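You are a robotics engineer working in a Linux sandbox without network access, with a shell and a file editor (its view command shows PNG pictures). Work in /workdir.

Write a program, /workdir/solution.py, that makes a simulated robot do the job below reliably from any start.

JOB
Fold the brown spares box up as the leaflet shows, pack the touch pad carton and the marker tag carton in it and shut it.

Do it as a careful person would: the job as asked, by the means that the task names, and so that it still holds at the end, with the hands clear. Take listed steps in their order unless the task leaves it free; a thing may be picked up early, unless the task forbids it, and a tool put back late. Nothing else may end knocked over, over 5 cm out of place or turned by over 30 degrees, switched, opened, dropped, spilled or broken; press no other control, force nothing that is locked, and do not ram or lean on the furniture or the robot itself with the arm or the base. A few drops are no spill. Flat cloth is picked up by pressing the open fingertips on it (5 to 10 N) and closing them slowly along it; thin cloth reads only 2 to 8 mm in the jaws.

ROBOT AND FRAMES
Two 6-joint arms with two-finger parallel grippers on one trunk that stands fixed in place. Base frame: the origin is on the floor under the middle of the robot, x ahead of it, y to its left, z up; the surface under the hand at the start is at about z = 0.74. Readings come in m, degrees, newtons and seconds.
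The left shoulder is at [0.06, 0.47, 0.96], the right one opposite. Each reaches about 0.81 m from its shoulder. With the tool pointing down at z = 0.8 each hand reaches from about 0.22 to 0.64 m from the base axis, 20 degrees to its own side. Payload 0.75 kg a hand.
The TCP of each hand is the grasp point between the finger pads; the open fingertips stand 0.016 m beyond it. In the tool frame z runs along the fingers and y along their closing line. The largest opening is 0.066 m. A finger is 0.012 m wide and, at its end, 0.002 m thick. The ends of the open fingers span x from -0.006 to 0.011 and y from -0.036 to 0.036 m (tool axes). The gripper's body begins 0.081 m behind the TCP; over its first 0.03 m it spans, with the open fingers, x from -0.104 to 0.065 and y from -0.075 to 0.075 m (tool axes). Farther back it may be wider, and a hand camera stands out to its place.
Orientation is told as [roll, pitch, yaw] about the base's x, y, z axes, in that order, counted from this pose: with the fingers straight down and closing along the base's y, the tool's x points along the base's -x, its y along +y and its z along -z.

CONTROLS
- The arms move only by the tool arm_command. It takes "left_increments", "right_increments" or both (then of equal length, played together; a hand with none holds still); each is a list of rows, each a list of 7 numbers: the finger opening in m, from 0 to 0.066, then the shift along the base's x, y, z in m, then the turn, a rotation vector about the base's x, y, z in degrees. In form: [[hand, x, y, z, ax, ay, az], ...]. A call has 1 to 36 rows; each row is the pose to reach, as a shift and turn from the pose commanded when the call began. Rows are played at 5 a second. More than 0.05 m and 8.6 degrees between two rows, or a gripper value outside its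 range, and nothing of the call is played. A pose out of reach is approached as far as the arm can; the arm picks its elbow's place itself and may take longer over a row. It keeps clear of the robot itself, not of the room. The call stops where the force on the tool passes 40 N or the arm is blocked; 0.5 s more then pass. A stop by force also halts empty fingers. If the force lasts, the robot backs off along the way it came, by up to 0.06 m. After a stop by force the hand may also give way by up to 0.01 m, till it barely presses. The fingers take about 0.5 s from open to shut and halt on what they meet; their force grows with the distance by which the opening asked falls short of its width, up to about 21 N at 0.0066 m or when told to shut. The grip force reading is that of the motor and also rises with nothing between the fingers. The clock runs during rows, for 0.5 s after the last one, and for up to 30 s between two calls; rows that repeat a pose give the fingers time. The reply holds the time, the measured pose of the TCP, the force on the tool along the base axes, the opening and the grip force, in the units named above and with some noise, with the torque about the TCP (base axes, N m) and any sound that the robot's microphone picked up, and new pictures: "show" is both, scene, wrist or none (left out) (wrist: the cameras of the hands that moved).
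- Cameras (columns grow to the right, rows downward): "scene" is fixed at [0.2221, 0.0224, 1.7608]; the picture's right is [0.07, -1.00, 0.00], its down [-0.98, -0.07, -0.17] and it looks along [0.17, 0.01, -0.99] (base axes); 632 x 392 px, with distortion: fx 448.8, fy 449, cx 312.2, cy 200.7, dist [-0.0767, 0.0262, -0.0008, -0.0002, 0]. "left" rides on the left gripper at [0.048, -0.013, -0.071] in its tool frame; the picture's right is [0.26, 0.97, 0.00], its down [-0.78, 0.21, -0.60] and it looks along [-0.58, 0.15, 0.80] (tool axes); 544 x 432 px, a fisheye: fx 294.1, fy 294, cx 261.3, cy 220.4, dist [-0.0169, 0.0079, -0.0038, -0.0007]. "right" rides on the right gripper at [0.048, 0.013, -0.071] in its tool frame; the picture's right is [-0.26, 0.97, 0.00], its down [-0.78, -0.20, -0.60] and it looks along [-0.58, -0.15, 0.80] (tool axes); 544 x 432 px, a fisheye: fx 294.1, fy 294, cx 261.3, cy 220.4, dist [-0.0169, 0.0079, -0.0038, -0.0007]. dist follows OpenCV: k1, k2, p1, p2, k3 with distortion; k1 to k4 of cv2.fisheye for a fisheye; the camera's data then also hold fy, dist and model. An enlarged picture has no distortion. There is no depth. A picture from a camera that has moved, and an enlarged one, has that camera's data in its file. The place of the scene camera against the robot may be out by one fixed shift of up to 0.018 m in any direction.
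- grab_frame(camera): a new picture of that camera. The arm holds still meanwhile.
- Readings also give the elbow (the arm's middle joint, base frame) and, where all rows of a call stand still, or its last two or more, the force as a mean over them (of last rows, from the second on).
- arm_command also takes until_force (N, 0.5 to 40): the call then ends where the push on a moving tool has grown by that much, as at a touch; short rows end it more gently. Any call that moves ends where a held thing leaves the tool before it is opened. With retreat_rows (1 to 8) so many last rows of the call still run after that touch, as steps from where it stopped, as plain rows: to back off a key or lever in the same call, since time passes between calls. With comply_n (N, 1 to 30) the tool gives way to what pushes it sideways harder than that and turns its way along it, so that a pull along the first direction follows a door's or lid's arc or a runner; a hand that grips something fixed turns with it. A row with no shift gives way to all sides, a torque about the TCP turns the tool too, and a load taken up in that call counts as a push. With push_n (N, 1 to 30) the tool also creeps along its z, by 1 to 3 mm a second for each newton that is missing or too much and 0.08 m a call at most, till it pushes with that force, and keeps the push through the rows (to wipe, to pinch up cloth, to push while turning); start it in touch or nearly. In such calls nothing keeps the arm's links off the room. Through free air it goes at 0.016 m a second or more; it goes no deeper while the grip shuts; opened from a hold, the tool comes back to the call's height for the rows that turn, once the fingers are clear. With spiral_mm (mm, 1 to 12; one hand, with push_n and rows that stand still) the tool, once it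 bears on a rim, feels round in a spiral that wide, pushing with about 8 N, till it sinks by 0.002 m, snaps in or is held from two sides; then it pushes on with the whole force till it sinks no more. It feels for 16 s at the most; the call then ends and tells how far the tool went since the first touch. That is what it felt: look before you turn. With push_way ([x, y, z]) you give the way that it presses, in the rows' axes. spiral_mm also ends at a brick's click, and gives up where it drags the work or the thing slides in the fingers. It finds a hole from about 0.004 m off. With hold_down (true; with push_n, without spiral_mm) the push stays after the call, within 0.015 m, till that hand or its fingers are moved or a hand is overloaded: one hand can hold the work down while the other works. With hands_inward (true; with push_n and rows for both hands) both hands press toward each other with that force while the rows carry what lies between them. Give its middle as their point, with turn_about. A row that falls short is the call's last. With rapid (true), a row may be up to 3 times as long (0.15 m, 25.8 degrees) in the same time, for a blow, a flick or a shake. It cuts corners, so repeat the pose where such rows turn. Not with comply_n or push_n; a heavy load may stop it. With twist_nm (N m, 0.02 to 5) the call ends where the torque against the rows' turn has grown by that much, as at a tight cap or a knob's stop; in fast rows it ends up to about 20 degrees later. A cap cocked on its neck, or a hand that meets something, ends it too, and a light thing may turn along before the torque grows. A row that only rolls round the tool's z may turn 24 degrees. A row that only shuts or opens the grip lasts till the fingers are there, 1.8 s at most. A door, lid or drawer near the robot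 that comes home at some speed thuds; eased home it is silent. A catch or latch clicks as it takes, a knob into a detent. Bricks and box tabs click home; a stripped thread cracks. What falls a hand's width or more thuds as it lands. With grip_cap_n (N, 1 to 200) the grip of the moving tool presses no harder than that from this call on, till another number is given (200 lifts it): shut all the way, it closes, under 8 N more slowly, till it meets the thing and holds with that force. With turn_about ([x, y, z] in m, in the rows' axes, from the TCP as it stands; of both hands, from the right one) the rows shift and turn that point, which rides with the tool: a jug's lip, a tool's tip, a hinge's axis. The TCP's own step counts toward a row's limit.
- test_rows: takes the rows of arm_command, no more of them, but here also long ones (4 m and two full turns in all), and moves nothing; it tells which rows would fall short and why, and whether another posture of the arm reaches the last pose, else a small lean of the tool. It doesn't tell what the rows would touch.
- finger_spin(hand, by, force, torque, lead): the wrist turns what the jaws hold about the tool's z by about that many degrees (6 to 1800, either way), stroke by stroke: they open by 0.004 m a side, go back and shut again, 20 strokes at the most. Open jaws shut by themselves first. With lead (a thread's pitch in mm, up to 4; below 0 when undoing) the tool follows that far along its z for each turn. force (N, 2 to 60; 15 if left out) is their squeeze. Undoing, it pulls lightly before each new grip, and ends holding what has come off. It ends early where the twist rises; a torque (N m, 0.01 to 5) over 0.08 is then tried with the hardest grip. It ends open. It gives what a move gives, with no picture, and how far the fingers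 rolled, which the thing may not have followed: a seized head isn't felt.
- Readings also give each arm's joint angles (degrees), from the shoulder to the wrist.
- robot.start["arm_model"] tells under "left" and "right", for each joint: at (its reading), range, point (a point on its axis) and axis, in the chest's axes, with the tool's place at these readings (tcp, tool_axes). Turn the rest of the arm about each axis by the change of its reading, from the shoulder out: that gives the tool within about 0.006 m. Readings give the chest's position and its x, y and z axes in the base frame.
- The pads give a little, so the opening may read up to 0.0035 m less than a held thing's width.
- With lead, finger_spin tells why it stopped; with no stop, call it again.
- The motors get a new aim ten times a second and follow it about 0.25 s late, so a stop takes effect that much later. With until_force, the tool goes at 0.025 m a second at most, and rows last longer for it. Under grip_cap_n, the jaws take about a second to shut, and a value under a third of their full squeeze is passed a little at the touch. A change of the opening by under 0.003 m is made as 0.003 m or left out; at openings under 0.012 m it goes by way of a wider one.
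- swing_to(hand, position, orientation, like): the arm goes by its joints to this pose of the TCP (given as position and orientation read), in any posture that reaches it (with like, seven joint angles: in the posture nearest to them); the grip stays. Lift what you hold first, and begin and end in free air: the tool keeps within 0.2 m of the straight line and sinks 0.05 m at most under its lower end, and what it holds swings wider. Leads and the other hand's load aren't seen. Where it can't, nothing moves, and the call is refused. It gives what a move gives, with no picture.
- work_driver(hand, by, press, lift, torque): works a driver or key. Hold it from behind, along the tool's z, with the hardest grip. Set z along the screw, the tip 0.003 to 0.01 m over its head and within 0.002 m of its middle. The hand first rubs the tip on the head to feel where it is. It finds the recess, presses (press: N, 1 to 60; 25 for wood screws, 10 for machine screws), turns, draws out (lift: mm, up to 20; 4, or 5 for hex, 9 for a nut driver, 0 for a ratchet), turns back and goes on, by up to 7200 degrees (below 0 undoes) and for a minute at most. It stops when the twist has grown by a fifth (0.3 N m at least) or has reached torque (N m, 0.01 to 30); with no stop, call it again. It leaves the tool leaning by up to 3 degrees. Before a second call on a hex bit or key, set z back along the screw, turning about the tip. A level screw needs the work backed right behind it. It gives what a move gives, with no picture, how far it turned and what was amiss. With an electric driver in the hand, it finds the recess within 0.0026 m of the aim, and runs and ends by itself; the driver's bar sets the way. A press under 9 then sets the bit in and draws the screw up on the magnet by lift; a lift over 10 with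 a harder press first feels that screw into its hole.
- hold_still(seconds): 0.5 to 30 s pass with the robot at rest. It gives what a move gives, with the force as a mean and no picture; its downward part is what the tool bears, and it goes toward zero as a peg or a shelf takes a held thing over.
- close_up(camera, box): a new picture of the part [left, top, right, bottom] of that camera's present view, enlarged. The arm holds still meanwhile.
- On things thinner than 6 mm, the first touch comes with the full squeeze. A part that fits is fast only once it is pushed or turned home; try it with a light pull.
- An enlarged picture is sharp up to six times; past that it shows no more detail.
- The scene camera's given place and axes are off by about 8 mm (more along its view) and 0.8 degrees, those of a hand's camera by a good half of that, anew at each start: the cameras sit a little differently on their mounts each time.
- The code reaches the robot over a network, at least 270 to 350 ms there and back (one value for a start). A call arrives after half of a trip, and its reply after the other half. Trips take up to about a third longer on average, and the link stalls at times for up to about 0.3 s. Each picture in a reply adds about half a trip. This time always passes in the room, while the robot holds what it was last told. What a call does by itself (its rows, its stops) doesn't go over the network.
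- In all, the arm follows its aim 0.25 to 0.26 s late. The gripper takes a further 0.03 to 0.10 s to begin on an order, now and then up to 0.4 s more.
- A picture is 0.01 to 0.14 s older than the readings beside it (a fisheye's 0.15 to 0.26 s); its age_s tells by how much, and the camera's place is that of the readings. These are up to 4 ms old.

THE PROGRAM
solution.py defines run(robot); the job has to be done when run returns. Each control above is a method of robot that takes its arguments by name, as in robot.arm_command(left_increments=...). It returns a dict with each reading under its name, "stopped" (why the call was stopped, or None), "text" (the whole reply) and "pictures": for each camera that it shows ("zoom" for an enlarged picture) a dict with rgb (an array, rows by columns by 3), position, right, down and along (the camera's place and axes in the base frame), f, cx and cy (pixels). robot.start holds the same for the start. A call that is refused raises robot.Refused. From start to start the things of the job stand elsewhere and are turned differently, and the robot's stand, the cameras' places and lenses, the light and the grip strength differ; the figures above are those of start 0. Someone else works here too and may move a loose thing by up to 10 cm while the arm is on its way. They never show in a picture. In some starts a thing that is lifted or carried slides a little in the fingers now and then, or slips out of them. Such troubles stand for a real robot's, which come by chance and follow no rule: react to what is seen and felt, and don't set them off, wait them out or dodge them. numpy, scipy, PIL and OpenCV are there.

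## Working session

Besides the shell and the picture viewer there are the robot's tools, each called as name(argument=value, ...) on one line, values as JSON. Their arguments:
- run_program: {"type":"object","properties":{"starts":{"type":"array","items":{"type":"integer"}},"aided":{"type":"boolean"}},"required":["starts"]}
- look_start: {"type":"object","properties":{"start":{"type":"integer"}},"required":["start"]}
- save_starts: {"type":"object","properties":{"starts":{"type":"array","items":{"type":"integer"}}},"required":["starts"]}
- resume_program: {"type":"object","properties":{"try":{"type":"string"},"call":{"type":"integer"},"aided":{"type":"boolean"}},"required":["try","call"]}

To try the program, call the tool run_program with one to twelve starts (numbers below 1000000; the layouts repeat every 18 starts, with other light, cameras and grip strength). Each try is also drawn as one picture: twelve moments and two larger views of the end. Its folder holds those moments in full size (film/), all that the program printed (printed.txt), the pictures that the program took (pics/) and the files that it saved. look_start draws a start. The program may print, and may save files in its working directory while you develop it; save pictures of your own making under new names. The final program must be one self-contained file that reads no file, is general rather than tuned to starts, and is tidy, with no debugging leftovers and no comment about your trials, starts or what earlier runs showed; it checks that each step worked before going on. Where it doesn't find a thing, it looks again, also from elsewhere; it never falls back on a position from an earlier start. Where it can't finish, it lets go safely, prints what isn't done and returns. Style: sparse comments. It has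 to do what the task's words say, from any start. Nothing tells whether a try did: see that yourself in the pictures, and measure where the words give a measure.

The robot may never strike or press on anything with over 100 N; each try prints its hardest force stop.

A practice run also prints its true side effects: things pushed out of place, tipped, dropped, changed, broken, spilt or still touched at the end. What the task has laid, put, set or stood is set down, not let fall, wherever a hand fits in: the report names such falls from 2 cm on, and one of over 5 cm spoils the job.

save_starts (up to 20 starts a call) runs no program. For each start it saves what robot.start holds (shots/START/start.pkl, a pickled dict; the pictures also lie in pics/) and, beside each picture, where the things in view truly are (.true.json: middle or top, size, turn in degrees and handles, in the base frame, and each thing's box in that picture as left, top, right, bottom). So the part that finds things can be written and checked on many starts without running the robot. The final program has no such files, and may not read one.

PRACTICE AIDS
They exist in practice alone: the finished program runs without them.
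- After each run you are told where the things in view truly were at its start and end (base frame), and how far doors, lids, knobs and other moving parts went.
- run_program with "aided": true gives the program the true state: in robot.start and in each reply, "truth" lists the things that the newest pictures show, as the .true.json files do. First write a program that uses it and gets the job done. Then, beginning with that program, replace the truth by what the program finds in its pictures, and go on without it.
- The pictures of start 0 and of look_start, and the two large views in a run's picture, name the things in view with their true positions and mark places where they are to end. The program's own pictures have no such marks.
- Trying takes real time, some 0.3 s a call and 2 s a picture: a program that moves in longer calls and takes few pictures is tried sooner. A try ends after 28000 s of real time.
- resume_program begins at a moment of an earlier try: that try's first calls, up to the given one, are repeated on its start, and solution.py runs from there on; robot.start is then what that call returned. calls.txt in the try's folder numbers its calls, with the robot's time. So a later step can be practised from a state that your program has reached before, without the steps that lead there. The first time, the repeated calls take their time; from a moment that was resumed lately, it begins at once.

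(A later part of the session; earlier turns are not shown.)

```bash
cd /workdir; cat src/c_model.py src/d_vis.py
```

```text
# Shapes

class Slab:
    """A convex flat piece of a part, with samples along the edges of both its faces."""

    def __init__(self, part, outline, thickness=3):
        corners = np.array(outline, float)
        self.part, self.planes, samples = part, [(0, 0, 1, thickness), (0, 0, -1, 0)], []
        for start, end in zip(corners, np.roll(corners, -1, 0)):
            length = norm(end - start)
            along = (end - start) / length
            out = vec(along[1], -along[0])
            out *= np.sign(out @ (start - corners.mean(0)))
            self.planes.append((*out, 0, out @ start))
            count = int((length - 4) / 5)
            for k in range(count):
                point = start + along * (2 + (length - 4) * (k + 0.5) / count)
                samples += [((*point, z), (*along, 0), (*out, 0), (0, 0, up)) for z, up in ((0, -1), (thickness, 1))]
        self.planes = np.array(self.planes, float)
        self.points, self.along, self.out, self.face = np.array(samples, float).transpose(1, 0, 2)

    def entry(self, eye, targets):
        """At what part of the way from the eye to each target the slab is met; infinite if never."""
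        rate = (targets - eye) @ self.planes[:, :3].T + 1e-12
        at = (self.planes[:, 3] - self.planes[:, :3] @ eye) / rate
        first, last = np.where(rate < 0, at, 0).max(1), np.where(rate > 0, at, np.inf).min(1)
        return np.where(first < last, first, np.inf)


def first_hit(slabs, poses, eye, targets):
    return np.min([slab.entry(poses[slab.part].local(eye), poses[slab.part].local(targets)) for slab in slabs], axis=0)


def mirrored(half):
    return half + [(-x, y) for x, y in half[::-1]]


FLANK = {1: 'far', -1: 'near'}
END = {1: 'back', -1: 'front'}

# Panel: the panel that it hangs on, a point of their crease, and the way it extends from there.
CREASES = {
    'front wall': ('floor', (0, -91.6), (0, -1)),
    'wall top': ('front wall', (0, -139.6), (0, -1)),
    'inner wall': ('wall top', (0, -146.5), (0, -1)),
    'back wall': ('floor', (0, 91.6), (0, 1)),
    'lid': ('back wall', (0, 139.7), (0, 1)),
    'flap': ('lid', (0, 312.8), (0, 1)),
    **{f'{flank} side': ('floor', (86.5 * sx, 0), (sx, 0)) for sx, flank in FLANK.items()},
    **{f'{flank} wing': ('lid', (81.8 * sx, 0), (sx, 0)) for sx, flank in FLANK.items()},
    **{f'{flank} {end} ear': (f'{flank} side', (0, 88.2 * sy), (0, sy)) for flank in FLANK.values() for sy, end in END.items()},
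}
MIDDLE_PANELS = {
    'floor': [(86.5, -91.6), (86.5, 91.6)],
    'front wall': [(88, -139.6), (88, -91.6)],
    'wall top': [(84, -146.5), (84, -139.6)],
    'inner wall': [(81, -193), (83.5, -146.5)],
    'back wall': [(86.7, 91.6), (86.7, 139.7)],
    'lid': [(82.5, 139.7), (82.5, 312.8)],
    'flap': [(77, 312.8), (66, 352.3)],
}
FLANK_PANELS = {
    '{} side': [(86.5, -88.2), (134.8, -88.2), (134.8, 88.2), (86.5, 88.2)],
    '{} front ear': [(90, -88.2), (90, -148.5), (122.5, -148.5), (133, -130), (133, -88.2)],
    '{} back ear': [(90, 88.2), (133, 88.2), (133, 124), (122.5, 143), (90, 143)],
    '{} wing': [(81.8, 146), (88, 147), (95.5, 150.5), (110.6, 167.5), (122, 189), (122, 290.6), (81.8, 305.7)],
    'inner wall': [(30, -193), (33, -196), (62, -196), (65, -193)],
}
BOX_SLABS = [Slab(name, mirrored(half)) for name, half in MIDDLE_PANELS.items()] + [
    Slab(name.format(flank), [(x * sx, y) for x, y in outline])
    for name, outline in FLANK_PANELS.items() for sx, flank in FLANK.items()]


def panels(floor, folds):
    """Pose of each panel, given the floor's pose and the angles of the creases."""
    poses = {'floor': floor}
    for name, (parent, (x, y), (dx, dy)) in CREASES.items():
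        angle, crease = folds.get(name, 0), vec(x, y, 1.5)
        turn = rot(dy * angle, -dx * angle)
        poses[name] = poses[parent] * Pose(crease - turn @ crease, turn)
    return poses


@dataclass
class Carton:
    """Size, and colour as the step in warmth and green from the table's."""
    name: str
    width: float
    length: float
    height: float
    hue: tuple

    def slabs(self):
        x, y = self.width / 2, self.length / 2
        return [Slab('carton', mirrored([(x, -y), (x, y)]), self.height)]


CARD_HUE = (0.8, 0.0)
CARTONS = (Carton('touch pad carton', 52, 115, 19, (-0.55, 0.33)), Carton('marker tag carton', 50, 100, 18, (1.55, 0.05)))


# Pictures

class Picture:
    """A picture with its camera, and its colours as steps in warmth and green from the table's."""

    def __init__(self, data):
        self.data = data
        self.given = Pose(vec(*data['position']) * 1000, np.column_stack([data['right'], data['down'], data['along']]))
        self.camera = self.given
        logs = np.log(cv2.GaussianBlur(data['rgb'].astype(np.float32), (0, 0), 0.7) + 4)
        self.light = logs.mean(2)
        colour = np.dstack([logs[..., 0] - logs[..., 2], logs[..., 1] - (logs[..., 0] + logs[..., 2]) / 2])
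        self.colour = colour - self.table_colour(colour[self.light > np.log(60)][::5])
        self.table = (np.linalg.norm(self.colour, axis=2) < 0.13) & (self.light > np.log(40))

    @staticmethod
    def table_colour(samples):
        """The bluest colour that covers a fair part of the picture."""
        samples = samples[abs(samples[:, 1] - 0.03) < 0.1]
        for warmth in np.arange(-0.6, -0.02, 0.02):
            if (abs(samples[:, 0] - warmth) < 0.04).sum() > 800:
                for _ in range(4):
                    colour = np.median(samples[abs(samples[:, 0] - warmth) < 0.08], axis=0)
                    warmth = colour[0]
                return colour
        return vec(-0.2, 0.03)

    def share(self, hue):
        """How far each pixel's colour lies from the table's (0) toward a hue (1), and where it is that hue."""
        share = self.colour @ hue / norm(hue) ** 2
        aside = abs(self.colour @ (-hue[1], hue[0])) / norm(hue)
        return share, (share > 0.62) & (share < 1.5) & (aside < 0.08 + 0.08 * norm(hue)) & (self.light > np.log(25))

    def project(self, points, camera=None):
        data = self.data
        x, y, z = np.moveaxis((camera or self.camera).local(points), -1, 0)
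        k = data.get('dist')
        if data.get('model') == 'fisheye':
            radius = np.hypot(x, y) + 1e-9
            angle = np.minimum(np.arctan2(radius, z), 1.4)
            scale = angle * np.polyval([*k[::-1], 1], angle ** 2) / radius
            x, y = x * scale, y * scale
        else:
            x, y = x / np.maximum(z, 1), y / np.maximum(z, 1)
            if k is not None:
                r2 = np.minimum(x * x + y * y, 2)
                scale = 1 + r2 * (k[0] + r2 * (k[1] + r2 * k[4]))
                x, y = (x * scale + 2 * k[2] * x * y + k[3] * (r2 + 2 * x * x),
                        y * scale + 2 * k[3] * x * y + k[2] * (r2 + 2 * y * y))
        return np.stack([data['cx'] + data['f'] * x, data['cy'] + data.get('fy', data['f']) * y], axis=-1)

    def at(self, image, points):
        return sample(image, self.project(points), 0)


def sample(image, pixels, order=1):
    return map_coordinates(image.astype(np.float32), [pixels[..., 1], pixels[..., 0]], order=order)


def unit(vectors):
    return vectors / (np.linalg.norm(vectors, axis=-1, keepdims=True) + 1e-12)


class Contour:
    """The samples of a shape's outline against the table that a camera sees."""

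    def __init__(self, picture, camera, slabs, poses):
        rows = []
        for index, slab in enumerate(slabs):
            pose = poses[slab.part]
            sight = pose.local(camera.p) - slab.points
            rim = (sight * slab.out).sum(1) * (sight * slab.face).sum(1) < 0
            away = unit(np.cross(slab.along, sight))
            away *= np.sign((away * (slab.out + slab.face)).sum(1, keepdims=True))
            rows.append(np.column_stack([np.full(len(rim), index), slab.points, pose.world(slab.points),
                                         slab.along @ pose.R.T, away @ pose.R.T])[rim])
        index, local, points, along, away = np.split(np.vstack(rows), [1, 4, 7, 10], axis=1)
        pixels = picture.project(points, camera)
        normals = unit(picture.project(points + along, camera) - pixels)[:, ::-1] * (1, -1)
        scale = (normals * (picture.project(points + away, camera) - pixels)).sum(1, keepdims=True)
        seen = (pixels > 4).all(1) & (pixels < vec(*picture.table.shape[::-1]) - 5).all(1)
        for offset in (0.3, 2, 5):
            seen &= np.isinf(first_hit(slabs, poses, camera.p, points + away * offset / abs(scale)))
        self.picture = picture
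        self.index, self.local = index[seen, 0].astype(int), local[seen]
        self.pixels, self.normals = pixels[seen], (normals * np.sign(scale))[seen]

    def match(self, hue, reach):
        """Looks across the outline, up to reach pixels either way, for a step from the hue to the table."""
        share, inside = self.picture.share(hue)
        offsets = np.arange(-reach - 3, reach + 3.1, 0.5)
        line = self.pixels[:, None] + self.normals[:, None] * offsets[:, None]
        level, inside, table = sample(share, line), sample(inside, line, 0), sample(self.picture.table, line, 0)
        step = (level[:, 3:-9] - level[:, 9:-3]) * inside[:, :-12] * table[:, 12:] * (1 - 0.2 * abs(offsets[6:-6]) / reach)
        best, rows = step.argmax(1), np.arange(len(step))[:, None]
        near = best[:, None] + np.arange(13)
        slope = np.maximum(-np.diff(level[rows, near], axis=1), 0) ** 2 + 1e-12
        self.shift = (slope * (offsets[near[:, 1:]] - 0.25)).sum(1) / slope.sum(1)
        self.found = step.max(1, initial=0) > 0.3

    def misfit(self, camera, turns, shifts):
        """Pixels by which the outline misses the steps found, with each slab turned and shifted as given."""
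        index, use = self.index[self.found], self.found
        pixels = self.picture.project(shifts[index] + np.einsum('nij,nj->ni', turns[index], self.local[use]), camera)
        return ((pixels - self.pixels[use]) * self.normals[use]).sum(1) - self.shift[use]


def fit_edges(pictures, slabs, hue, predict, spread, reaches, further=lambda change: ()):
    """Finds the change, of about the given spread, at which predict's cameras and poses match the pictures."""
    change, contours = np.zeros(len(spread)), []
    for reach in reaches:
        cameras, poses = predict(change * spread)
        contours = [Contour(picture, camera, slabs, poses) for picture, camera in zip(pictures, cameras)]
        for contour in contours:
            contour.match(hue, reach)

        def misfit(guess):
            moved, placed = predict(guess * spread)
            turns, shifts = (np.array([getattr(placed[slab.part], key) for slab in slabs]) for key in 'Rp')
            error = np.concatenate([contour.misfit(camera, turns, shifts) for contour, camera in zip(contours, moved)])
            return np.r_[np.sign(error) * np.sqrt(np.log1p((error * 4 / reach) ** 2)), guess, further(guess * spread)]

        change = least_squares(misfit, change, method='lm', max_nfev=4 * (len(change) + 1)).x
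    return change * spread, contours


def table_grid(x, y, half, cell, z=TABLE):
    steps = np.arange(-half, half + 0.1, cell)
    return np.dstack([*np.meshgrid(x + steps, y + steps, indexing='ij'), np.full((len(steps),) * 2, z)])


def search_box(picture, pose, folds, turns):
    """Coarse pose of the box anywhere within reach, from its shape in a view of the whole table."""
    cell, grid = 5, table_grid(400, 0, 650, 5)
    seen = picture.at(picture.share(CARD_HUE)[1], grid) - picture.at(picture.table, grid)
    patch = table_grid(*pose.p[:2], 380, cell)
    shape = np.isfinite(first_hit(BOX_SLABS, panels(pose, folds), picture.camera.p, patch.reshape(-1, 3)))
    shape = shape.reshape(patch.shape[:2]).astype(np.float32)
    shape = 2 * shape - cv2.dilate(shape, np.ones((9, 9)))
    middle, found = len(shape) // 2, []
    for turn in turns:
        turned = cv2.warpAffine(shape, cv2.getRotationMatrix2D((middle, middle), turn, 1), shape.shape)
        _, score, _, (col, row) = cv2.minMaxLoc(cv2.matchTemplate(seen, turned, cv2.TM_CCORR))
        found.append((score / abs(shape).sum(), *grid[row + middle, col + middle, :2], heading(pose.R[:, 0]) + turn))
    score, *place = max(found)
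    return Pose.on_table(*place) if score > 0.25 else None


def search_carton(picture, carton):
    """Coarse pose of a carton from its coloured rim, or None."""
    grid = table_grid(400, -100, 500, 2, TABLE + carton.height * 0.7)
    rim = picture.at(picture.share(carton.hue)[1], grid).astype(np.uint8)
    _, labels, stats, _ = cv2.connectedComponentsWithStats(cv2.dilate(rim, np.ones((9, 9))))
    for label in np.argsort(-stats[1:, cv2.CC_STAT_AREA])[:3] + 1:
        middle, size, angle = cv2.minAreaRect(grid[(labels == label) & (rim > 0), :2].astype(np.float32))
        if abs(min(size) - carton.width) < 16 and abs(max(size) - carton.length) < 20:
            return Pose.on_table(*middle, angle + 90 * (size[0] > size[1]))
    return None


def clutter(picture):
    """Points all over whatever stands on the table."""
    grid = table_grid(400, 0, 600, 5)
    table = picture.at(picture.table, grid).astype(np.uint8)
    outline = cv2.convexHull(cv2.findNonZero(cv2.morphologyEx(table, cv2.MORPH_OPEN, np.ones((9, 9)))))
    top = cv2.erode(cv2.fillConvexPoly(np.zeros_like(table), outline, 1), np.ones((9, 9)))
    taken = cv2.morphologyEx(top * (1 - table), cv2.MORPH_OPEN, np.ones((3, 3)))
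    return grid[::2, ::2][taken[::2, ::2] > 0]
```

```bash
cd /workdir; cat src/e_eyes.py; sed -n 1,215p src/f_job.py
```

```text
# Looking

# TCP, lean toward x and y, and yaw of the left hand's views of the flat blank; the right hand's are mirrored.
CALIBRATION_VIEWS = (
    ((340, 200, 140), 10, 0, -90), ((440, 290, 160), 0, 35, -60), ((470, 130, 120), 0, 40, -90),
    ((400, 130, 110), -35, 0, 0), ((330, 170, 220), 0, 10, 0), ((420, 130, 110), 20, 10, 60),
    ((440, 250, 180), -30, 40, 115), ((420, 250, 130), 15, 30, 140),
)
ARM_SPREAD = vec(1, 1, 1, 2, 2, 3, 3, 3, 3, 0.3, 0.3, 1, 1, 1)
MOUNT_SPREAD = vec(3, 3, 3, 0.5, 0.5, 0.5)
SCENE_SPREAD = vec(12, 12, 12, 0.8, 0.8, 0.8)
FINGER_CORNERS = np.array([(8.5, -33.1, 16), (8.5, 33.1, 16)])


def finger_corners(pictures):
    """Pixels of the open fingertips' inner corners, which stay dark in all pictures of a hand."""
    first, corners = pictures[0], []
    light = np.exp(np.max([picture.light for picture in pictures], axis=0))
    for inward, guess in zip((0.4, -0.4), first.project(FINGER_CORNERS, first.seat)):
        window = guess + np.dstack(np.meshgrid(*[np.arange(-32, 32, 0.25)] * 2))
        level = sample(light, window)
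        dark = window[level < np.percentile(level, 5) * 0.55 + np.percentile(level, 70) * 0.45]
        corners.append(dark[np.argmax(dark @ (inward, -1))])
    return np.array(corners)


def slid(pose, change):
    return pose * Pose((change[0], change[1], 0), rot(z=change[2]))


class Eyes:
    """Takes pictures and knows where the cameras truly are."""

    def __init__(self, robot, arms):
        self.robot, self.arms = robot, arms
        self.mount = {camera: np.zeros(6) for camera in ('left', 'right', 'scene')}
        self.scene = self.develop('scene', robot.start['pictures']['scene'])

    @staticmethod
    def place(picture, error, mount):
        """True pose of a picture's camera, given the errors of its arm and of its mount."""
        if picture.source == 'scene':
            return Pose(picture.given.p + mount[:3], rot(*mount[3:]) @ picture.given.R)
        return true_tool(picture.source, picture.joints, error) * picture.seat.nudged(mount)

    def develop(self, source, data):
        picture = Picture(data)
        picture.source = source
        if source in HANDS:
            picture.joints = joints(source, self.arms.reading(source))
            picture.seat = self.arms.reading(source).inverse() * picture.given
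        return self.recall(picture)

    def recall(self, picture):
        picture.camera = self.place(picture, self.arms.error.get(picture.source), self.mount[picture.source])
        return picture

    def from_hands(self, ways, **options):
        """Moves the hands, lets them settle and returns their pictures."""
        self.arms.go({hand: [*own[:-1], replace(own[-1], wait=2)] for hand, own in ways.items()}, show=True, **options)
        return [self.develop(hand, self.arms.reply['pictures'][hand]) for hand in ways]

    def overview(self):
        self.arms.go({hand: [BASE.way((300, 500 * side, 260), leaning(0, 0, -10 * side), 66, free=True, wait=2)]
                      for hand, side in HANDS.items()}, cap=200)
        return self.develop('scene', self.robot.grab_frame(camera='scene')['pictures']['scene'])

    def close_up(self, points):
        """Enlarged scene picture that holds the points."""
        pixels, size = self.recall(self.scene).project(points), vec(*self.scene.table.shape[::-1])
        corners = np.clip([pixels.min(0) - 12, pixels.max(0) + 12], 0, size - 1)
        reply = self.robot.close_up(camera='scene', box=[int(v) for v in corners.ravel()])
        return self.develop('scene', reply['pictures']['zoom'])

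    def calibrate(self, blank):
        """Fits joint offsets and camera mounts to views of the flat blank; returns its pose, or None."""
        pictures = [self.close_up(blank.world([(x, y, 0) for x in (-135, 135) for y in (-196, 352)]))]
        for (x, y, z), to_x, to_y, yaw in CALIBRATION_VIEWS:
            pictures += self.from_hands({hand: [BASE.way((x, y * side, z), leaning(to_x, to_y * side, yaw * side), 66, free=True)]
                                         for hand, side in HANDS.items()})
        return self.adjust(blank, pictures)

    def adjust(self, blank, pictures):
        views = {hand: [picture for picture in pictures if picture.source == hand] for hand in HANDS}
        corners = {hand: finger_corners(own) for hand, own in views.items()}

        def split(change):
            errors = dict(zip(HANDS, change[3:31].reshape(2, 14)))
            return slid(blank, change), errors, dict(zip(self.mount, change[31:].reshape(3, 6)))

        def predict(change):
            pose, errors, mounts = split(change)
            return [self.place(p, errors.get(p.source), mounts[p.source]) for p in pictures], panels(pose, {})

        def fingers(change):
            mounts = split(change)[2]
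            return np.ravel([own[0].project(FINGER_CORNERS, own[0].seat.nudged(mounts[hand])) - corners[hand]
                             for hand, own in views.items()])

        spread = np.r_[20, 20, 2, ARM_SPREAD, ARM_SPREAD, MOUNT_SPREAD, MOUNT_SPREAD, SCENE_SPREAD]
        change, contours = fit_edges(pictures, BOX_SLABS, CARD_HUE, predict, spread, (60, 36, 18, 8, 4, 3), fingers)
        shifts = [abs(contour.shift[contour.found]) for contour in contours]
        self.contours = contours
        if sum(len(shift) > 30 and np.median(shift) < 1.2 for shift in shifts) < 0.7 * len(pictures):
            return None
        pose, self.arms.error, self.mount = split(change)
        return pose


# The job

WORK_PLACE = Pose.on_table(395, 35, 0)
ACROSS = pointing((0, 0, -1), (-1, 0, 0))
BLANK_HULL = ConvexHull(mirrored([(83, -196), (135, -148), (135, 143), (122, 305), (66, 352)])).equations
SIDE_WIDTH = 48.3
NEAREST_X = 265


def toward_shoulder(hand, point):
    """Orientation for touching a point from above, leaning as much as its distance needs."""
    away = (point - shoulder(hand))[:2]
    lean = np.interp(norm(away), (280, 400, 480, 640), (-15, 8, 8, 30))
    return rot(z=heading(away)) @ rot(y=-lean) @ DOWN


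def off_blank(blank, points):
    """How far each point lies outside the flat blank."""
    return (blank.local(points)[:, :2] @ BLANK_HULL[:, :2].T + BLANK_HULL[:, 2]).max(1)


def room_round(blank, things):
    return off_blank(blank, things).min(initial=99)


def distances(things, point):
    return np.linalg.norm((things - point)[:, :2], axis=1)


def drag_route(start, things):
    """Poses of the flat blank on a way to the work place that keeps off the things, and where to press on it."""
    places = [Pose((dx, dy, 0)) * WORK_PLACE for dx in (0, -15) for dy in range(0, 41, 10)]
    goal = max(places, key=lambda place: min(room_round(place, things), 15) - norm(place.p - WORK_PLACE.p) / 10)
    turn = np.clip(wrap(-heading(start.R[:, 0])), -70, 70)
    goal = Pose(goal.p, start.turned(turn).R)
    axis = start.R.T @ rot(z=-turn / 2)[:, 1]
    for middle, half in ((135, 160), (100, 130), (55, 115)):
        spots = {hand: vec(0, middle, 3) + half * side * axis for hand, side in HANDS.items()}
        if abs(half * axis[0]) < 62 and start.world(spots['left'])[0] > 275:
            break
    shifts = [vec(dx, dy, 0) for dx in range(-90, 91, 30) for dy in range(-30, 91, 30)]
    routes = []
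    for stops in [[start, goal]] + [[start, Pose(start.p + s, start.R), Pose(start.p + s, goal.R), goal] for s in shifts]:
        route = [between(a, b, part) for a, b in zip(stops, stops[1:]) for part in np.arange(1, 7) / 6]
        if all(pose.world(spot)[0] > 275 for pose in route for spot in spots.values()) or len(stops) == 2:
            length = sum(norm(a.p - b.p) for a, b in zip(stops, stops[1:]))
            routes.append((min(min(room_round(pose, things) for pose in route[2:]), 8) - length / 100 - len(stops), route))
    return max(routes, key=lambda scored: scored[0])[1], spots


class Job:
    def __init__(self, robot):
        self.arms = Arms(robot)
        self.eyes = Eyes(robot, self.arms)
        self.go = self.arms.go
        self.box, self.home, self.folds = WORK_PLACE, WORK_PLACE, dict.fromkeys(CREASES, 0.0)
        self.things = np.zeros((0, 3))

    # Knowing the state

    def find_blank(self):
        for _ in range(3):
            overview = self.eyes.overview()
            blank = search_box(overview, WORK_PLACE, {}, range(-180, 180, 3))
            blank = blank and self.eyes.calibrate(blank)
            if blank:
                self.box = blank
                things = clutter(self.eyes.recall(overview))
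                self.things = things[off_blank(blank, things) > 12]
                return
        raise Trouble('the flat blank was not found')

    def survey(self):
        def view(y, z, lean):
            return [Pose(self.box.p).way((-72, y, z), leaning(0, lean), 66, free=True)]

        pictures = self.eyes.from_hands({'left': view(330, 310, 30), 'right': view(-245, 248, -30)}, cap=200)
        if self.arms.unsure:
            self.arms.take_over()
        pictures.append(self.eyes.close_up(self.box.world([(x, y, z) for x in (-140, 140) for y in (-200, 355) for z in (0, 120)])))
        self.measure(pictures)

    def measure(self, pictures):
        pass

    def approach(self, ways):
        pictures = self.eyes.from_hands(ways, cap=200)

    def let_go(self):
        """Eases and opens both hands, and draws them back clear of the work."""
        ways = {}
        for hand in HANDS:
            here = replace(self.arms.here(hand), opening=min(self.arms.gap(hand) + 25, 66))
            back = replace(here, point=here.point - 50 * here.R[:, 2], step=10)
            ways[hand] = [here.raised(2, wait=3), back, back.raised(max(TABLE + 130 - back.point[2], 0))]
        self.go(ways, cap=200)

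    # Steps

    def drag(self):
        route, spots = drag_route(self.box, self.things)

        def press(hand, point, height=0, **how):
            return Pose().way(point + vec(0, 0, height), toward_shoulder(hand, point), 0, **how)

        def stroke(hand):
            points = [pose.world(spots[hand]) for pose in [self.box] + route]
            travel = points[-1] - points[-7]
            points.append(points[-1] + unit(travel) * min(9 + 0.2 * norm(travel), 0.8 * norm(travel)))
            ways = [press(hand, points[0], 15, wait=1), press(hand, points[0], force=(0, 0, -8), step=5)]
            ways += [press(hand, end, force=5 * unit(end - start) + vec(0, 0, -8), step=8) for start, end in zip(points, points[1:])]
            return ways + [press(hand, points[-1], height) for height in (0, 30, 90)]

        self.approach({hand: [press(hand, self.box.world(spots[hand]), 85, free=True)] for hand in HANDS})
        self.go({hand: stroke(hand) for hand in HANDS})
        self.box = self.home = route[-1]

    def prise_side(self, sx):
        """Gets a side off the table: one hand pinches its edge up a little, then the other rolls it higher."""
        lifter, roller = ('left', 'right')[::sx]
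        press, lean_in, level, start = (0, 0, -21), (-3.5, 0, -21), -3.2, -1.5

        def lift(tilt, opening, z=2, **how):
            return self.box.turned(90 - 90 * sx).way((72.5, 68, z), rot(y=-tilt) @ ACROSS, opening, 1, **how)

        def roll(tilt, opening, z=2, x=81, **how):
            R = rot(y=-tilt) @ rot(x=np.interp(tilt, (3, 22), (25, 8))) @ ACROSS
            return self.box.turned(90 - 90 * sx).way((x, -68, z), R, opening, 1, across=8.5, **how)

        def edge(angle, tilt):
            """The side's edge as seen from the finger on the floor: along the jaws and across them."""
            return vec(5.5 + SIDE_WIDTH * cos(angle), SIDE_WIDTH * sin(angle) - 3) @ rot(z=tilt)[:2, :2]

        def span(tilt):
            return edge(brentq(lambda angle: edge(angle, tilt)[1] - edge(8, start)[1], -12, tilt + 46), tilt)[0]

        self.approach({lifter: [lift(level, 66, 120, free=True), lift(level, 66, 60)],
                       roller: [roll(start, 58, 120, free=True), roll(start, 58, 60)]})
        self.go({lifter: [lift(level, 66, 15, wait=2), lift(level, 66, 3, step=4), lift(level, 66, force=press)],
                 roller: [roll(start, 58, 15), roll(start, 58, 3, step=4), roll(start, 58, force=press)]})
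        self.go({lifter: [lift(level, 0, gap=62, wait=5, force=lean_in)]}, cap=8)
        self.go({lifter: [lift(tilt, 0, gap=self.arms.gap(lifter), force=lean_in, wait=tilt < 0)
                          for tilt in (-2.8, -2.4, -2, -1.6, -1.2, -0.8, -0.4, 0, 1, 2, 3.5)]})
        if sx * self.box.local(self.arms.tip(lifter, -1))[0] < 129:
            raise Trouble('the edge slipped off the finger')
        self.go({roller: [roll(start, 0, gap=53, wait=5, force=lean_in)]}, cap=10)
        self.go({lifter: [lift(3, 66, 3, wait=1), lift(3, 66, 30), self.box.turned(90 - 90 * sx).way((71, 170, 120), ACROSS, 66)]})
        slack = self.arms.gap(roller) - span(start)
        for tilts in np.split(np.linspace(start, 50, 24)[1:], [7]):
            if self.arms.gap(roller) < 30:
                raise Trouble('the edge slipped off the finger')
            self.go({roller: [roll(tilt, 0, gap=span(tilt) + slack, force=lean_in) for tilt in tilts]})
        x = sx * self.box.local(self.arms.tip(roller, 1, 8.5))[0]
        self.go({roller: [roll(25, 0, x=x, gap=self.arms.gap(roller) + 1, force=(0, 0, -12)),
                          roll(25, 62, 6, x, wait=2), roll(20, 62, 90, x)]})
        self.folds[f'{FLANK[sx]} side'] = 25

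    def raise_side(self, sx, further=0):
        """Pushes a side well past upright, since it springs back, while the other hand holds the floor down."""
        pusher, holder = ('left', 'right')[::sx]
        R, y, aim = rot(x=-20) @ ACROSS, 22, 148 - 3 * sx + further

        def frame():
            return self.box.turned(90 - 90 * sx)

        def hold(z, push=0, press=0, **how):
            return frame().way((-40, -35, z), leaning(-15, -26), 0, force=(push, 0, -press), **how)

        def outside(z, **how):
            return frame().way((142, y, z), R, 40, -1, **how)

        def under(angle):
            point = (86 + SIDE_WIDTH * cos(angle), y, np.interp(angle, (25, 45, 80), (6, 15, 30)))
            return frame().way(point, R, 40, -1, force=(-min(angle / 8, 6), 0, 1), step=5)

        def spring(angle):
            return 0.049 * angle + 1.2 + np.interp(angle, (135, 150), (0, 7))

        def over(angle, force, **how):
            inward, radius = vec(-sin(angle), 0, cos(angle)), np.interp(angle, (90, 125), (33, 40))
            point = vec(86.5 + radius * cos(angle), y, 2.5 + radius * sin(angle)) - 1.5 * inward
            return frame().way(point, R, 40, -1, force=force * inward, **how)

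        self.approach({holder: [hold(100, free=True), hold(55)], pusher: [outside(120, free=True), outside(60)]})
        self.go({holder: [hold(15), hold(4, step=5), hold(2, 0, 22)], pusher: [outside(30), outside(6, wait=1), under(25)]})
        self.go({holder: [hold(2, 3, 22), hold(2, 4, 22)],
                 pusher: [under(angle) for angle in (35, 45, 55, 65, 80)] + [over(90, spring(90), step=5)]})
        self.go({pusher: [over(angle, spring(angle), step=5) for angle in np.linspace(95, aim, 10)]})
        force = spring(aim)
        for _ in range(2):
            tip = frame().local(self.arms.tip(pusher, -1))
            short = aim - heading((tip[0] - 86.5, tip[2] - 2.5)) - 2
            if short < 3:
                break
            force += min(0.6 * short, 3)
            self.go({pusher: [over(aim, force, wait=1)]})
        self.arms.dwell(5)
        self.go({holder: [hold(2, 2, 22), hold(2, 0, 22)],
                 pusher: [over(angle, spring(angle) / 4, step=8) for angle in (130, 110, 90, 75)] + [over(75, 0).raised(70)]})
        self.go({holder: [hold(20), hold(110)]})
        self.folds[f'{FLANK[sx]} side'] = 88

    def fold_ear(self, sx, sy, gap=24):
        """Sweeps an ear round with one finger and pinches it toward its side, which the other hand holds."""
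        pusher, holder = ('left', 'right')[::sy]
        flat = pointing((0, 0, -1), (sy, 0, 0))
        R = rot(x=(-25 if (sx, sy) == (1, -1) else -15) * sy) @ flat

        def hold(z, opening, **how):
            point = ((86.5 + 0.05 * z) * sx, -58 if sy > 0 else 42, z)
            return self.box.way(point, rot(y=3 * sx) @ rot(x=22 * sy) @ flat, opening, **how)

        def sweep(angle, opening, **how):
            along, inward = vec(-sx * sin(angle), sy * cos(angle), 0), vec(-sx * cos(angle), -sy * sin(angle), 0)
            finger = 1.5 + 11 * abs(sin(angle)) + 9 * max(cos(angle), 0)
```

```bash
cd /workdir; sed -n 215,482p src/f_job.py; cat src/g_run.py
```

```text
            finger = 1.5 + 11 * abs(sin(angle)) + 9 * max(cos(angle), 0)
            point = vec(88.5 * sx, 88.2 * sy, 48) + 32 * along - finger * inward
            return self.box.way(point, R, opening, -sx * sy, depth=21, force=(angle + 30) / 120 * inward, **how)

        def jaws(x, y, z, opening, **how):
            return self.box.way((x * sx, y * sy, z), R, opening, depth=21, **how)

        self.approach({holder: [hold(110, 36, free=True), hold(70, 36)],
                       pusher: [sweep(-35, 0).raised(80, free=True), sweep(-35, 0).raised(45)]})
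        self.go({holder: [hold(10, 36, step=10), hold(10, 0, wait=4), hold(7, 0, force=(0, 0, -14))], pusher: [sweep(-35, 0)]})
        self.go({pusher: [sweep(angle, np.interp(angle, (10, 55), (0, 66)), step=7, gradual=True) for angle in range(-25, 116, 10)]
                 + [jaws(67, 62, 48, 46, gradual=True, step=5), jaws(90 - gap / 2, 62, 48, gap, gradual=True, step=2, wait=3)]})
        self.arms.dwell(4)
        self.go({pusher: [jaws(69, 62, 48, 48, gradual=True, step=4)] + [sweep(angle, 66, step=7, gradual=True) for angle in (115, 100, 85, 70)]
                 + [sweep(70, 66).raised(70)]})
        self.go({holder: [hold(9, 0), hold(9, 30, wait=2), hold(90, 30)]})
        self.folds[f'{FLANK[sx]} {END[sy]} ear'] = 88

    def roll_front(self):
        """Lifts the front wall, rolls the inner wall over the ears and squeezes it home."""
        def hold(z, opening, tilt=0, **how):
            tilted = self.box * Pose((0, 91.6, 0), rot(x=-tilt))
            return tilted.way((-86.5, -56.6, z), rot(x=-14) @ ACROSS, opening, **how)

        def fork(y, z, lean, opening, finger=1, **how):
            return self.box.way((0, y, z), rot(x=lean) @ DOWN, opening, finger, **how)

        def lift(angle, out=0, **how):
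            """A finger behind the far end of the wall or, where that is rolled over already, behind its foot."""
            poses, lean = panels(Pose(), {**curl, 'front wall': angle}), np.interp(angle, (20, 85), (52, 45))
            how.update(depth=-out, force=(0, 2 * sin(angle), 2 * cos(angle)), gradual=True)
            if sum(curl.values()) > 60:
                return fork(*poses['front wall'].world((0, -123, 0))[1:], lean, 66, -1, **how)
            return fork(*poses['inner wall'].world((0, -181.6, 0))[1:], lean, np.interp(angle, (45, 85), (0, 46)), **how)

        def roll(angle):
            top, lean = np.interp(angle, (0, 45, 76, 114), (0, 34, 64, 98)), np.interp(angle, (60, 90, 130), (45, 33, 13))
            onward, force = vec(cos(angle), -sin(angle)), np.interp(angle, (0, 45, 110), (1.5, 3, 5))
            y, z = vec(-91.6, 49.6) + 6.9 * vec(sin(top), cos(top)) + 39 * vec(sin(angle), cos(angle)) - 1.5 * onward
            opening = np.clip((y + 93) / cos(lean), 46 * (angle < 80), 64)
            return fork(y, z, lean, opening, force=(0, max(force * onward[0], 1), force * onward[1]), step=6, gradual=True)

        def astride(y, z, opening, press=0, lean=0, **how):
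            return self.box.way((0, y, z), rot(x=lean) @ DOWN, opening, force=(0, 0, -press), **how)

        start, curl = self.folds['front wall'], {name: self.folds[name] for name in ('wall top', 'inner wall')}
        if start < 25:
            curl = {}
            self.approach({'left': [hold(110, 36, free=True), hold(70, 36)], 'right': [fork(-222, 110, 52, 0, free=True)]})
            self.go({'left': [hold(10, 36, step=10), hold(10, 0, wait=4)] + [hold(10, 0, tilt) for tilt in (4, 8, 12, 16)]})
            self.go({'right': [fork(-222, 58, 52, 0), fork(-177, 27, 52, 0, step=10)]})
            self.go({'left': [hold(10, 0, tilt) for tilt in (12, 8, 4, 0)] + [hold(7, 0, force=(0, 0, -16))]})
        else:
            self.approach({'left': [hold(110, 36, free=True), hold(70, 36)], 'right': [lift(start - 8, 70).raised(20, free=True)]})
            self.go({'left': [hold(10, 36, step=10), hold(10, 0, wait=4), hold(7, 0, force=(0, 0, -16))]})
            self.go({'right': [lift(start - 8, 50), lift(start - 8, 20, step=8)]})
        self.go({'right': [lift(angle, step=8) for angle in np.linspace(max(start, 20), 84, 9)]})
        self.go({'right': [roll(angle) for angle in (15, 30, 45, 60, 75, 90, 105, 120, 130) if angle > min(sum(curl.values()), 100)]})
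        self.go({'right': [astride(-75, 16, 34, 6, step=3, gradual=True), astride(-77.5, 11, 29, 6, step=3, gradual=True, wait=1)]})
        for _ in range(6):
            # Rocking the hand lifts the inner wall, whose tabs drag on the floor.
            self.go({'right': [astride(-87, 11, 0, 2, -6, step=3, turn=2, wait=3), astride(-88, 11, 0, 0, 1, turn=1.2, wait=2)]})
            if self.arms.gap('right') < 12:
                break
        for squeeze, press in ((13, 24), (10, 26)):
            if 'click' not in self.arms.heard:
                self.go({'right': [astride(-88, 9, 0, 12), astride(-88, 4, 0, press, step=2, wait=3), astride(-88, 7, 0)]}, cap=squeeze)
        self.go({'right': [astride(-88, 7, 40, wait=3), astride(-88, 100, 40)]})
        self.go({'left': [hold(9, 0), hold(9, 30, wait=2), hold(90, 30)]})
        self.folds.update({'front wall': 90, 'wall top': 85, 'inner wall': 95})

    def seat_front(self):
        """Presses the rolled wall down, so that its tabs click into the floor."""
        def top(z, press=0, **how):
            return self.box.way((0, -81, z), rot(x=12) @ pointing((0, 0, -1), (1, 0, 0)), 50, force=(0, 0, -press), **how)

        self.approach({'right': [top(110, free=True)]})
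        self.go({'right': [top(62, wait=1), top(52, 8, step=4, wait=2), top(52, 16, wait=2), top(56), top(110)]})

    def hold_front(self, z, opening, tilt=0, **how):
        return (self.box * Pose((0, -93, 0), rot(x=tilt))).way((0, 4.8, z), DOWN, opening, **how)

    def raise_back(self):
        """Tips the box so that a finger gets under the lid, and swings lid and back wall upright."""
        def under(y, z, push=0, **how):
            return self.box.way((np.interp(y, (200, 330), (0, -25)), y, z), rot(x=-58) @ DOWN, 0, force=(0, -push, 0), **how)

        def arc(angle, **how):
            radius = np.interp(angle, (13, 35, 50, 70, 86), (232, 222, 200, 170, 140))
            return under(91.6 + radius * cos(angle), 1.5 + radius * sin(angle), **how)

        hold = self.hold_front
        self.approach({'right': [hold(110, 44, free=True), hold(75, 44)], 'left': [under(400, 120, free=True)]})
        self.go({'right': [hold(12, 44, step=10), hold(12, 0, wait=4)]})
        self.box = self.home
        self.go({'right': [hold(12, 0, step=5)] + [hold(12, 0, tilt) for tilt in (5, 10, 15, 20, 24)]})
        self.go({'left': [under(385, 85), arc(13, step=10)]})
        self.go({'right': [hold(12, 0, tilt) for tilt in (18, 12, 6, 0)] + [hold(9, 0, force=(0, 0, -14))]})
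        self.go({'left': [arc(angle, step=12) for angle in range(20, 87, 6)]
                 + [under(103, 70, 2, step=10), under(102, 50, 3, step=5), under(94, 42, 5, step=4, wait=2)]})
        self.arms.dwell(5)
        self.go({'left': [under(125, 35, step=8), under(200, 60), under(330, 140), under(390, 170), under(390, 270)]})
        self.go({'right': [hold(11, 0), hold(11, 40, wait=2), hold(100, 40)]})
        self.folds['back wall'] = 38

    def fold_wing(self, sx, aim=151):
        """Pinches a wing and rolls it far over its crease, while the other hand holds the box."""
        def grip(angle, opening, out=0, **how):
            slant = np.interp(angle, (20, 90), (0, 28))
            wing = panels(self.box, self.folds)['lid'] * Pose((81.8 * sx, 278, 1.5), rot(y=-angle * sx))
            return wing.way((27 * sx, 0, 0), rot(z=-slant * sx) @ pointing((0, -1, 0), (0, 0, sx)), opening, depth=-out, **how)

        hold, start = self.hold_front, self.folds[f'{FLANK[sx]} wing']
        self.approach({'right': [hold(110, 44, free=True), hold(75, 44)], 'left': [grip(start, 60, 100, free=True), grip(start, 60, 60)]})
        self.go({'right': [hold(12, 44, step=10), hold(12, 0, wait=4), hold(9, 0, force=(0, 0, -14))],
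                 'left': [grip(start, 60, step=10), grip(start, 0, wait=5)]})
        self.go({'left': [grip(angle, 0, turn=7) for angle in np.linspace(start, aim, 11)[1:]]})
        self.arms.dwell(5)
        self.go({'left': [grip(angle, 0, turn=7) for angle in (130, 110, 90)] + [grip(90, 30, wait=3), grip(90, 30, 100)]})
        self.go({'right': [hold(11, 0), hold(11, 40, wait=2), hold(100, 40)]})
        self.folds[f'{FLANK[sx]} wing'] = 85

    def fold_flap(self, aim=110):
        """Bends the flap past square; it springs half way back, which later holds the lid shut."""
        def grip(angle, y, opening, give=0, **how):
            folds = {'back wall': self.folds['back wall'] - give / 2, 'lid': self.folds['lid'] - give / 2, 'flap': angle}
            return panels(self.box, folds)['flap'].way((0, y, 1.5), pointing((0, -1, 0), (0, 0, -1)), opening, **how)

        hold, start = self.hold_front, self.folds['flap']
        give = max(self.folds['back wall'] + self.folds['lid'] - 36, 0)
        self.approach({'right': [hold(110, 44, free=True), hold(75, 44)], 'left': [grip(start, 410, 60, free=True), grip(start, 385, 60)]})
        self.go({'right': [hold(12, 44, step=10), hold(12, 0, wait=4), hold(9, 0, force=(0, 0, -14))],
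                 'left': [grip(start, 322, 60, step=10), grip(start, 322, 0, wait=5)]})
        self.go({'left': [grip(start + (aim - start) * part, 322, 0, give * part) for part in np.arange(1, 8) / 7]})
        self.go({'left': [grip(56 + (aim - 56) * part, 322, 0, give * part) for part in (0.67, 0.33, 0)]
                 + [grip(56, 322, 30, wait=3), grip(56, 395, 30)]})
        self.go({'right': [hold(11, 0), hold(11, 40, wait=2), hold(100, 40)]})
        self.folds['flap'] = 56

    def find_carton(self, carton):
        pass

    def check_carton(self, carton, pose, pictures):
        return pose

    def carry_plan(self, pose, slot):
        """The best way to take a carton to its slot: its ease, the carton's frame and the tool's orientation in that."""
        others, plans = self.things[distances(self.things, pose.p) > 80], []
        for turn, flip, pitch in product((0, 180), (1, -1), (20, 26)):
            source, R = pose.turned(turn), rot(x=pitch) @ pointing((0, 0, -1), (flip, 0, 0))
            stops = [(between(source, slot, part), 80) for part in np.linspace(0, 1, 9)] + [(source, 5), (slot, 8)]
            ease = min(margin('right', frame.way((0, 0, z), R, 0)) for frame, z in stops)
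            ease = min(ease, (source.world(R @ (0, 0, -100))[0] - NEAREST_X) / 2)
            room = distances(others, source.world((0, -110 - 20 * flip, 0))).min(initial=99)
            plans.append((min(ease, 8) + min(room, 40) / 10 - pitch / 10, ease, source, R))
        return max(plans, key=lambda plan: plan[0])[1:]

    def fetch(self, carton, pose):
        """Draws a carton nearer with a fingertip on its top."""
        others = self.things[distances(self.things, pose.p) > 80]
        others = np.vstack([others, self.box.world([(x, -93, 0) for x in range(-90, 91, 30)])])

        def worth(goal):
            room = min(distances(others, pose.p + (goal - pose.p) * part).min() for part in (0.25, 0.5, 0.75, 1))
            return min(room, 75) - norm(goal - pose.p) / 10

        def press(point, z, **how):
            return Pose().way(point + vec(0, 0, carton.height + z), toward_shoulder('right', point), 0, **how)

        goal = max((vec(x, y, TABLE) for x in range(360, 481, 20) for y in range(-300, -179, 20)), key=worth)
        self.go({'right': [press(pose.p, 70, free=True), press(pose.p, 12), press(pose.p, -1, force=(0, 0, -5), step=4),
                           press(goal, -1, force=2 * unit(goal - pose.p) + vec(0, 0, -5), step=8), press(goal, 90)]}, cap=200)

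    def pack(self, carton, x):
        """Takes a carton by its width and sets it down in the box."""
        slot = self.box * Pose((x, 0, 0))
        pose = self.find_carton(carton)
        ease, source, R = self.carry_plan(pose, slot)
        if ease < 0:
            self.fetch(carton, pose)
            pose = self.find_carton(carton)
            ease, source, R = self.carry_plan(pose, slot)

        def at(frame, z, opening, **how):
            return frame.way((0, 0, z), R, opening, **how)

        for _ in range(3):
            pictures = self.eyes.from_hands({'right': [at(source, 130, 66, free=True), at(source, 80, 66)]}, cap=200)
            seen = self.check_carton(carton, source, pictures)
            moved, source = norm(seen.p - source.p) > 12, seen
            if not moved:
                break
        self.go({'right': [at(source, 40, 66), at(source, 6, 66, step=8), at(source, 6, 0, wait=5)]}, cap=14)
        width = self.arms.gap('right')
        self.go({'right': [at(source, 80, 0, step=12), at(slot, 80, 0), at(slot, 30, 0, step=10), at(slot, 8.5, 0, step=4, wait=1)]},
                carrying=True)
        self.go({'right': [at(slot, 8.5, width + 6, wait=3), at(slot, 40, width + 6, step=8), at(slot, 100, width + 6)]})

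    def behind_lid(self, back, lid, reach, lean, **how):
        """The left hand's upper finger on the outside of the lid, so far from its crease."""
        point = panels(Pose(), {'back wall': back, 'lid': lid})['lid'].world((0, 139.7 + reach, -0.5))
        return self.box.way(point - (np.interp(reach, (120, 250), (0, 30)), 0, 0), rot(x=-lean) @ DOWN, 56, -1, **how)

    def shut(self):
        """Swings the lid over with one hand, bends its flap in with the other and presses it down."""
        R, lid = rot(x=55) @ DOWN, self.behind_lid

        def hook(y, z, **how):
            return self.box.way((0, -86.5 + y, 52 + z), R, 12, 1, **how)

        def swing(angle):
            force = min(2 + angle / 5, 5) * vec(0, -cos(angle), -sin(angle))
            return lid(90, angle, 46, np.interp(angle, (0, 54), (62, 45)), force=force, step=4)

        def backstop(push=0):
            return lid(90, 54, 46, 45, force=(0, -1 - push, -3))

        def fork(gape, flap, out=0, extra=1, push=0, **how):
            """One finger behind the flap and the other on the lid, which gapes by the given angle."""
            poses = panels(Pose(), {'back wall': 90, 'lid': 90 - gape, 'flap': flap})
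            point, up = poses['flap'].world((0, 336.8, 0)), -poses['lid'].R[:, 2]
            opening = (poses['lid'].world((0, 300, 0)) - point) @ up / (R[:, 1] @ up)
            return self.box.way(point, R, opening + extra, -1, depth=-out, force=(0, push, -1), gradual=True, **how)

        bend, flap = np.clip(self.folds['lid'], 0, 50), self.folds['flap']
        start = max(self.folds['back wall'], 38 - bend)
        self.approach({'right': [hook(-30, 50, free=True)], 'left': [lid(15, 0, 260, 62).raised(z, free=True) for z in (130, 50)]})
        self.go({'right': [hook(-12, 10), hook(0, 5, step=5), hook(0, 0, force=(0, 0, -12), step=3)],
                 'left': [lid(20, 0, 250, 62), lid(start - 8, bend, 160 - bend, 62, step=12)]})
        self.go({'left': [lid(back, bend, np.interp(back + 1.3 * bend, (40, 50, 65, 80, 90), (160, 150, 120, 75, 45)), 62, step=12)
                          for back in np.linspace(start, 90, 9)]})
        self.go({'left': [swing(angle) for angle in (10, 20, 30, 38, 46, 54) if angle > bend] + [backstop()]})
        self.go({'right': [hook(0, 3, step=3), hook(-45, 10, step=10), hook(-45, 100), fork(48, flap, extra=8)]
                 + [fork(gape, flap, extra=8, step=8) for gape in (42, 36, 30)]})
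        for stage in (((28, flap + 10), (27, 80)), ((26, 92), (24, 102)), ((19, 102), (14, 102), (10, 102))):
            pushes = [min((angle - flap) / 5, 8) for _, angle in stage]
            self.go({'right': [fork(*angles, push=push, step=4) for angles, push in zip(stage, pushes)],
                     'left': [backstop(push) for push in pushes]})
        self.go({'right': [fork(10, 94, push=3, step=3), fork(10, 88, extra=5, step=3), fork(10, 88, 8, 8).raised(15), fork(10, 88, 30, 8).raised(40)],
                 'left': [backstop(3), backstop()]})
        self.go({'left': [lid(90, 40, 60, 45), lid(90, 0, 80, 45)]})
        self.folds.update({'back wall': 88, 'lid': 82, 'flap': 92})

    def reopen(self):
        """Draws the lid back by its flap, so that the flap can be bent anew."""
        def draw(part, height=0, **how):
            folds = {name: self.folds[name] + (goal - self.folds[name]) * part for name, goal in (('back wall', 25), ('lid', 18))}
            edge = panels(Pose(), {**self.folds, **folds})['flap'].world((0, 352, 3))
            return self.box.way(edge + vec(0, -8, height - 20), rot(x=-15) @ DOWN, 0, **how)

        hold = self.hold_front
        self.approach({'right': [hold(110, 44, free=True), hold(75, 44)], 'left': [draw(-0.1, 70, free=True)]})
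        self.go({'right': [hold(12, 44, step=10), hold(12, 0, wait=4), hold(9, 0, force=(0, 0, -14))], 'left': [draw(-0.1)]})
        self.go({'left': [draw(part, step=12) for part in np.linspace(0, 1, 11)]})
        self.go({'left': [draw(part, step=12) for part in np.linspace(0.9, 0.4, 6)] + [draw(0.4, 70)]})
        self.go({'right': [hold(11, 0), hold(11, 40, wait=2), hold(100, 40)]})
        self.folds.update({'back wall': 22, 'lid': 30})

    def press_lid(self):
        """Presses the lid down till the other finger meets the front wall."""
        def level(z, press=0, **how):
            return self.box.way((0, -87, z), DOWN, 30, -1, force=(0, 0, -press), **how)

        self.approach({'right': [level(140, free=True)]})
        self.go({'right': [level(95), level(60, 4, step=5), level(52, 8, step=3), level(52, 12, wait=3), level(56), level(110)]})
        self.folds.update({'back wall': 89, 'lid': 90, 'flap': 88})


def run(robot):
    job = Job(robot)
    job.arms.take_over()
    job.find_blank()
```

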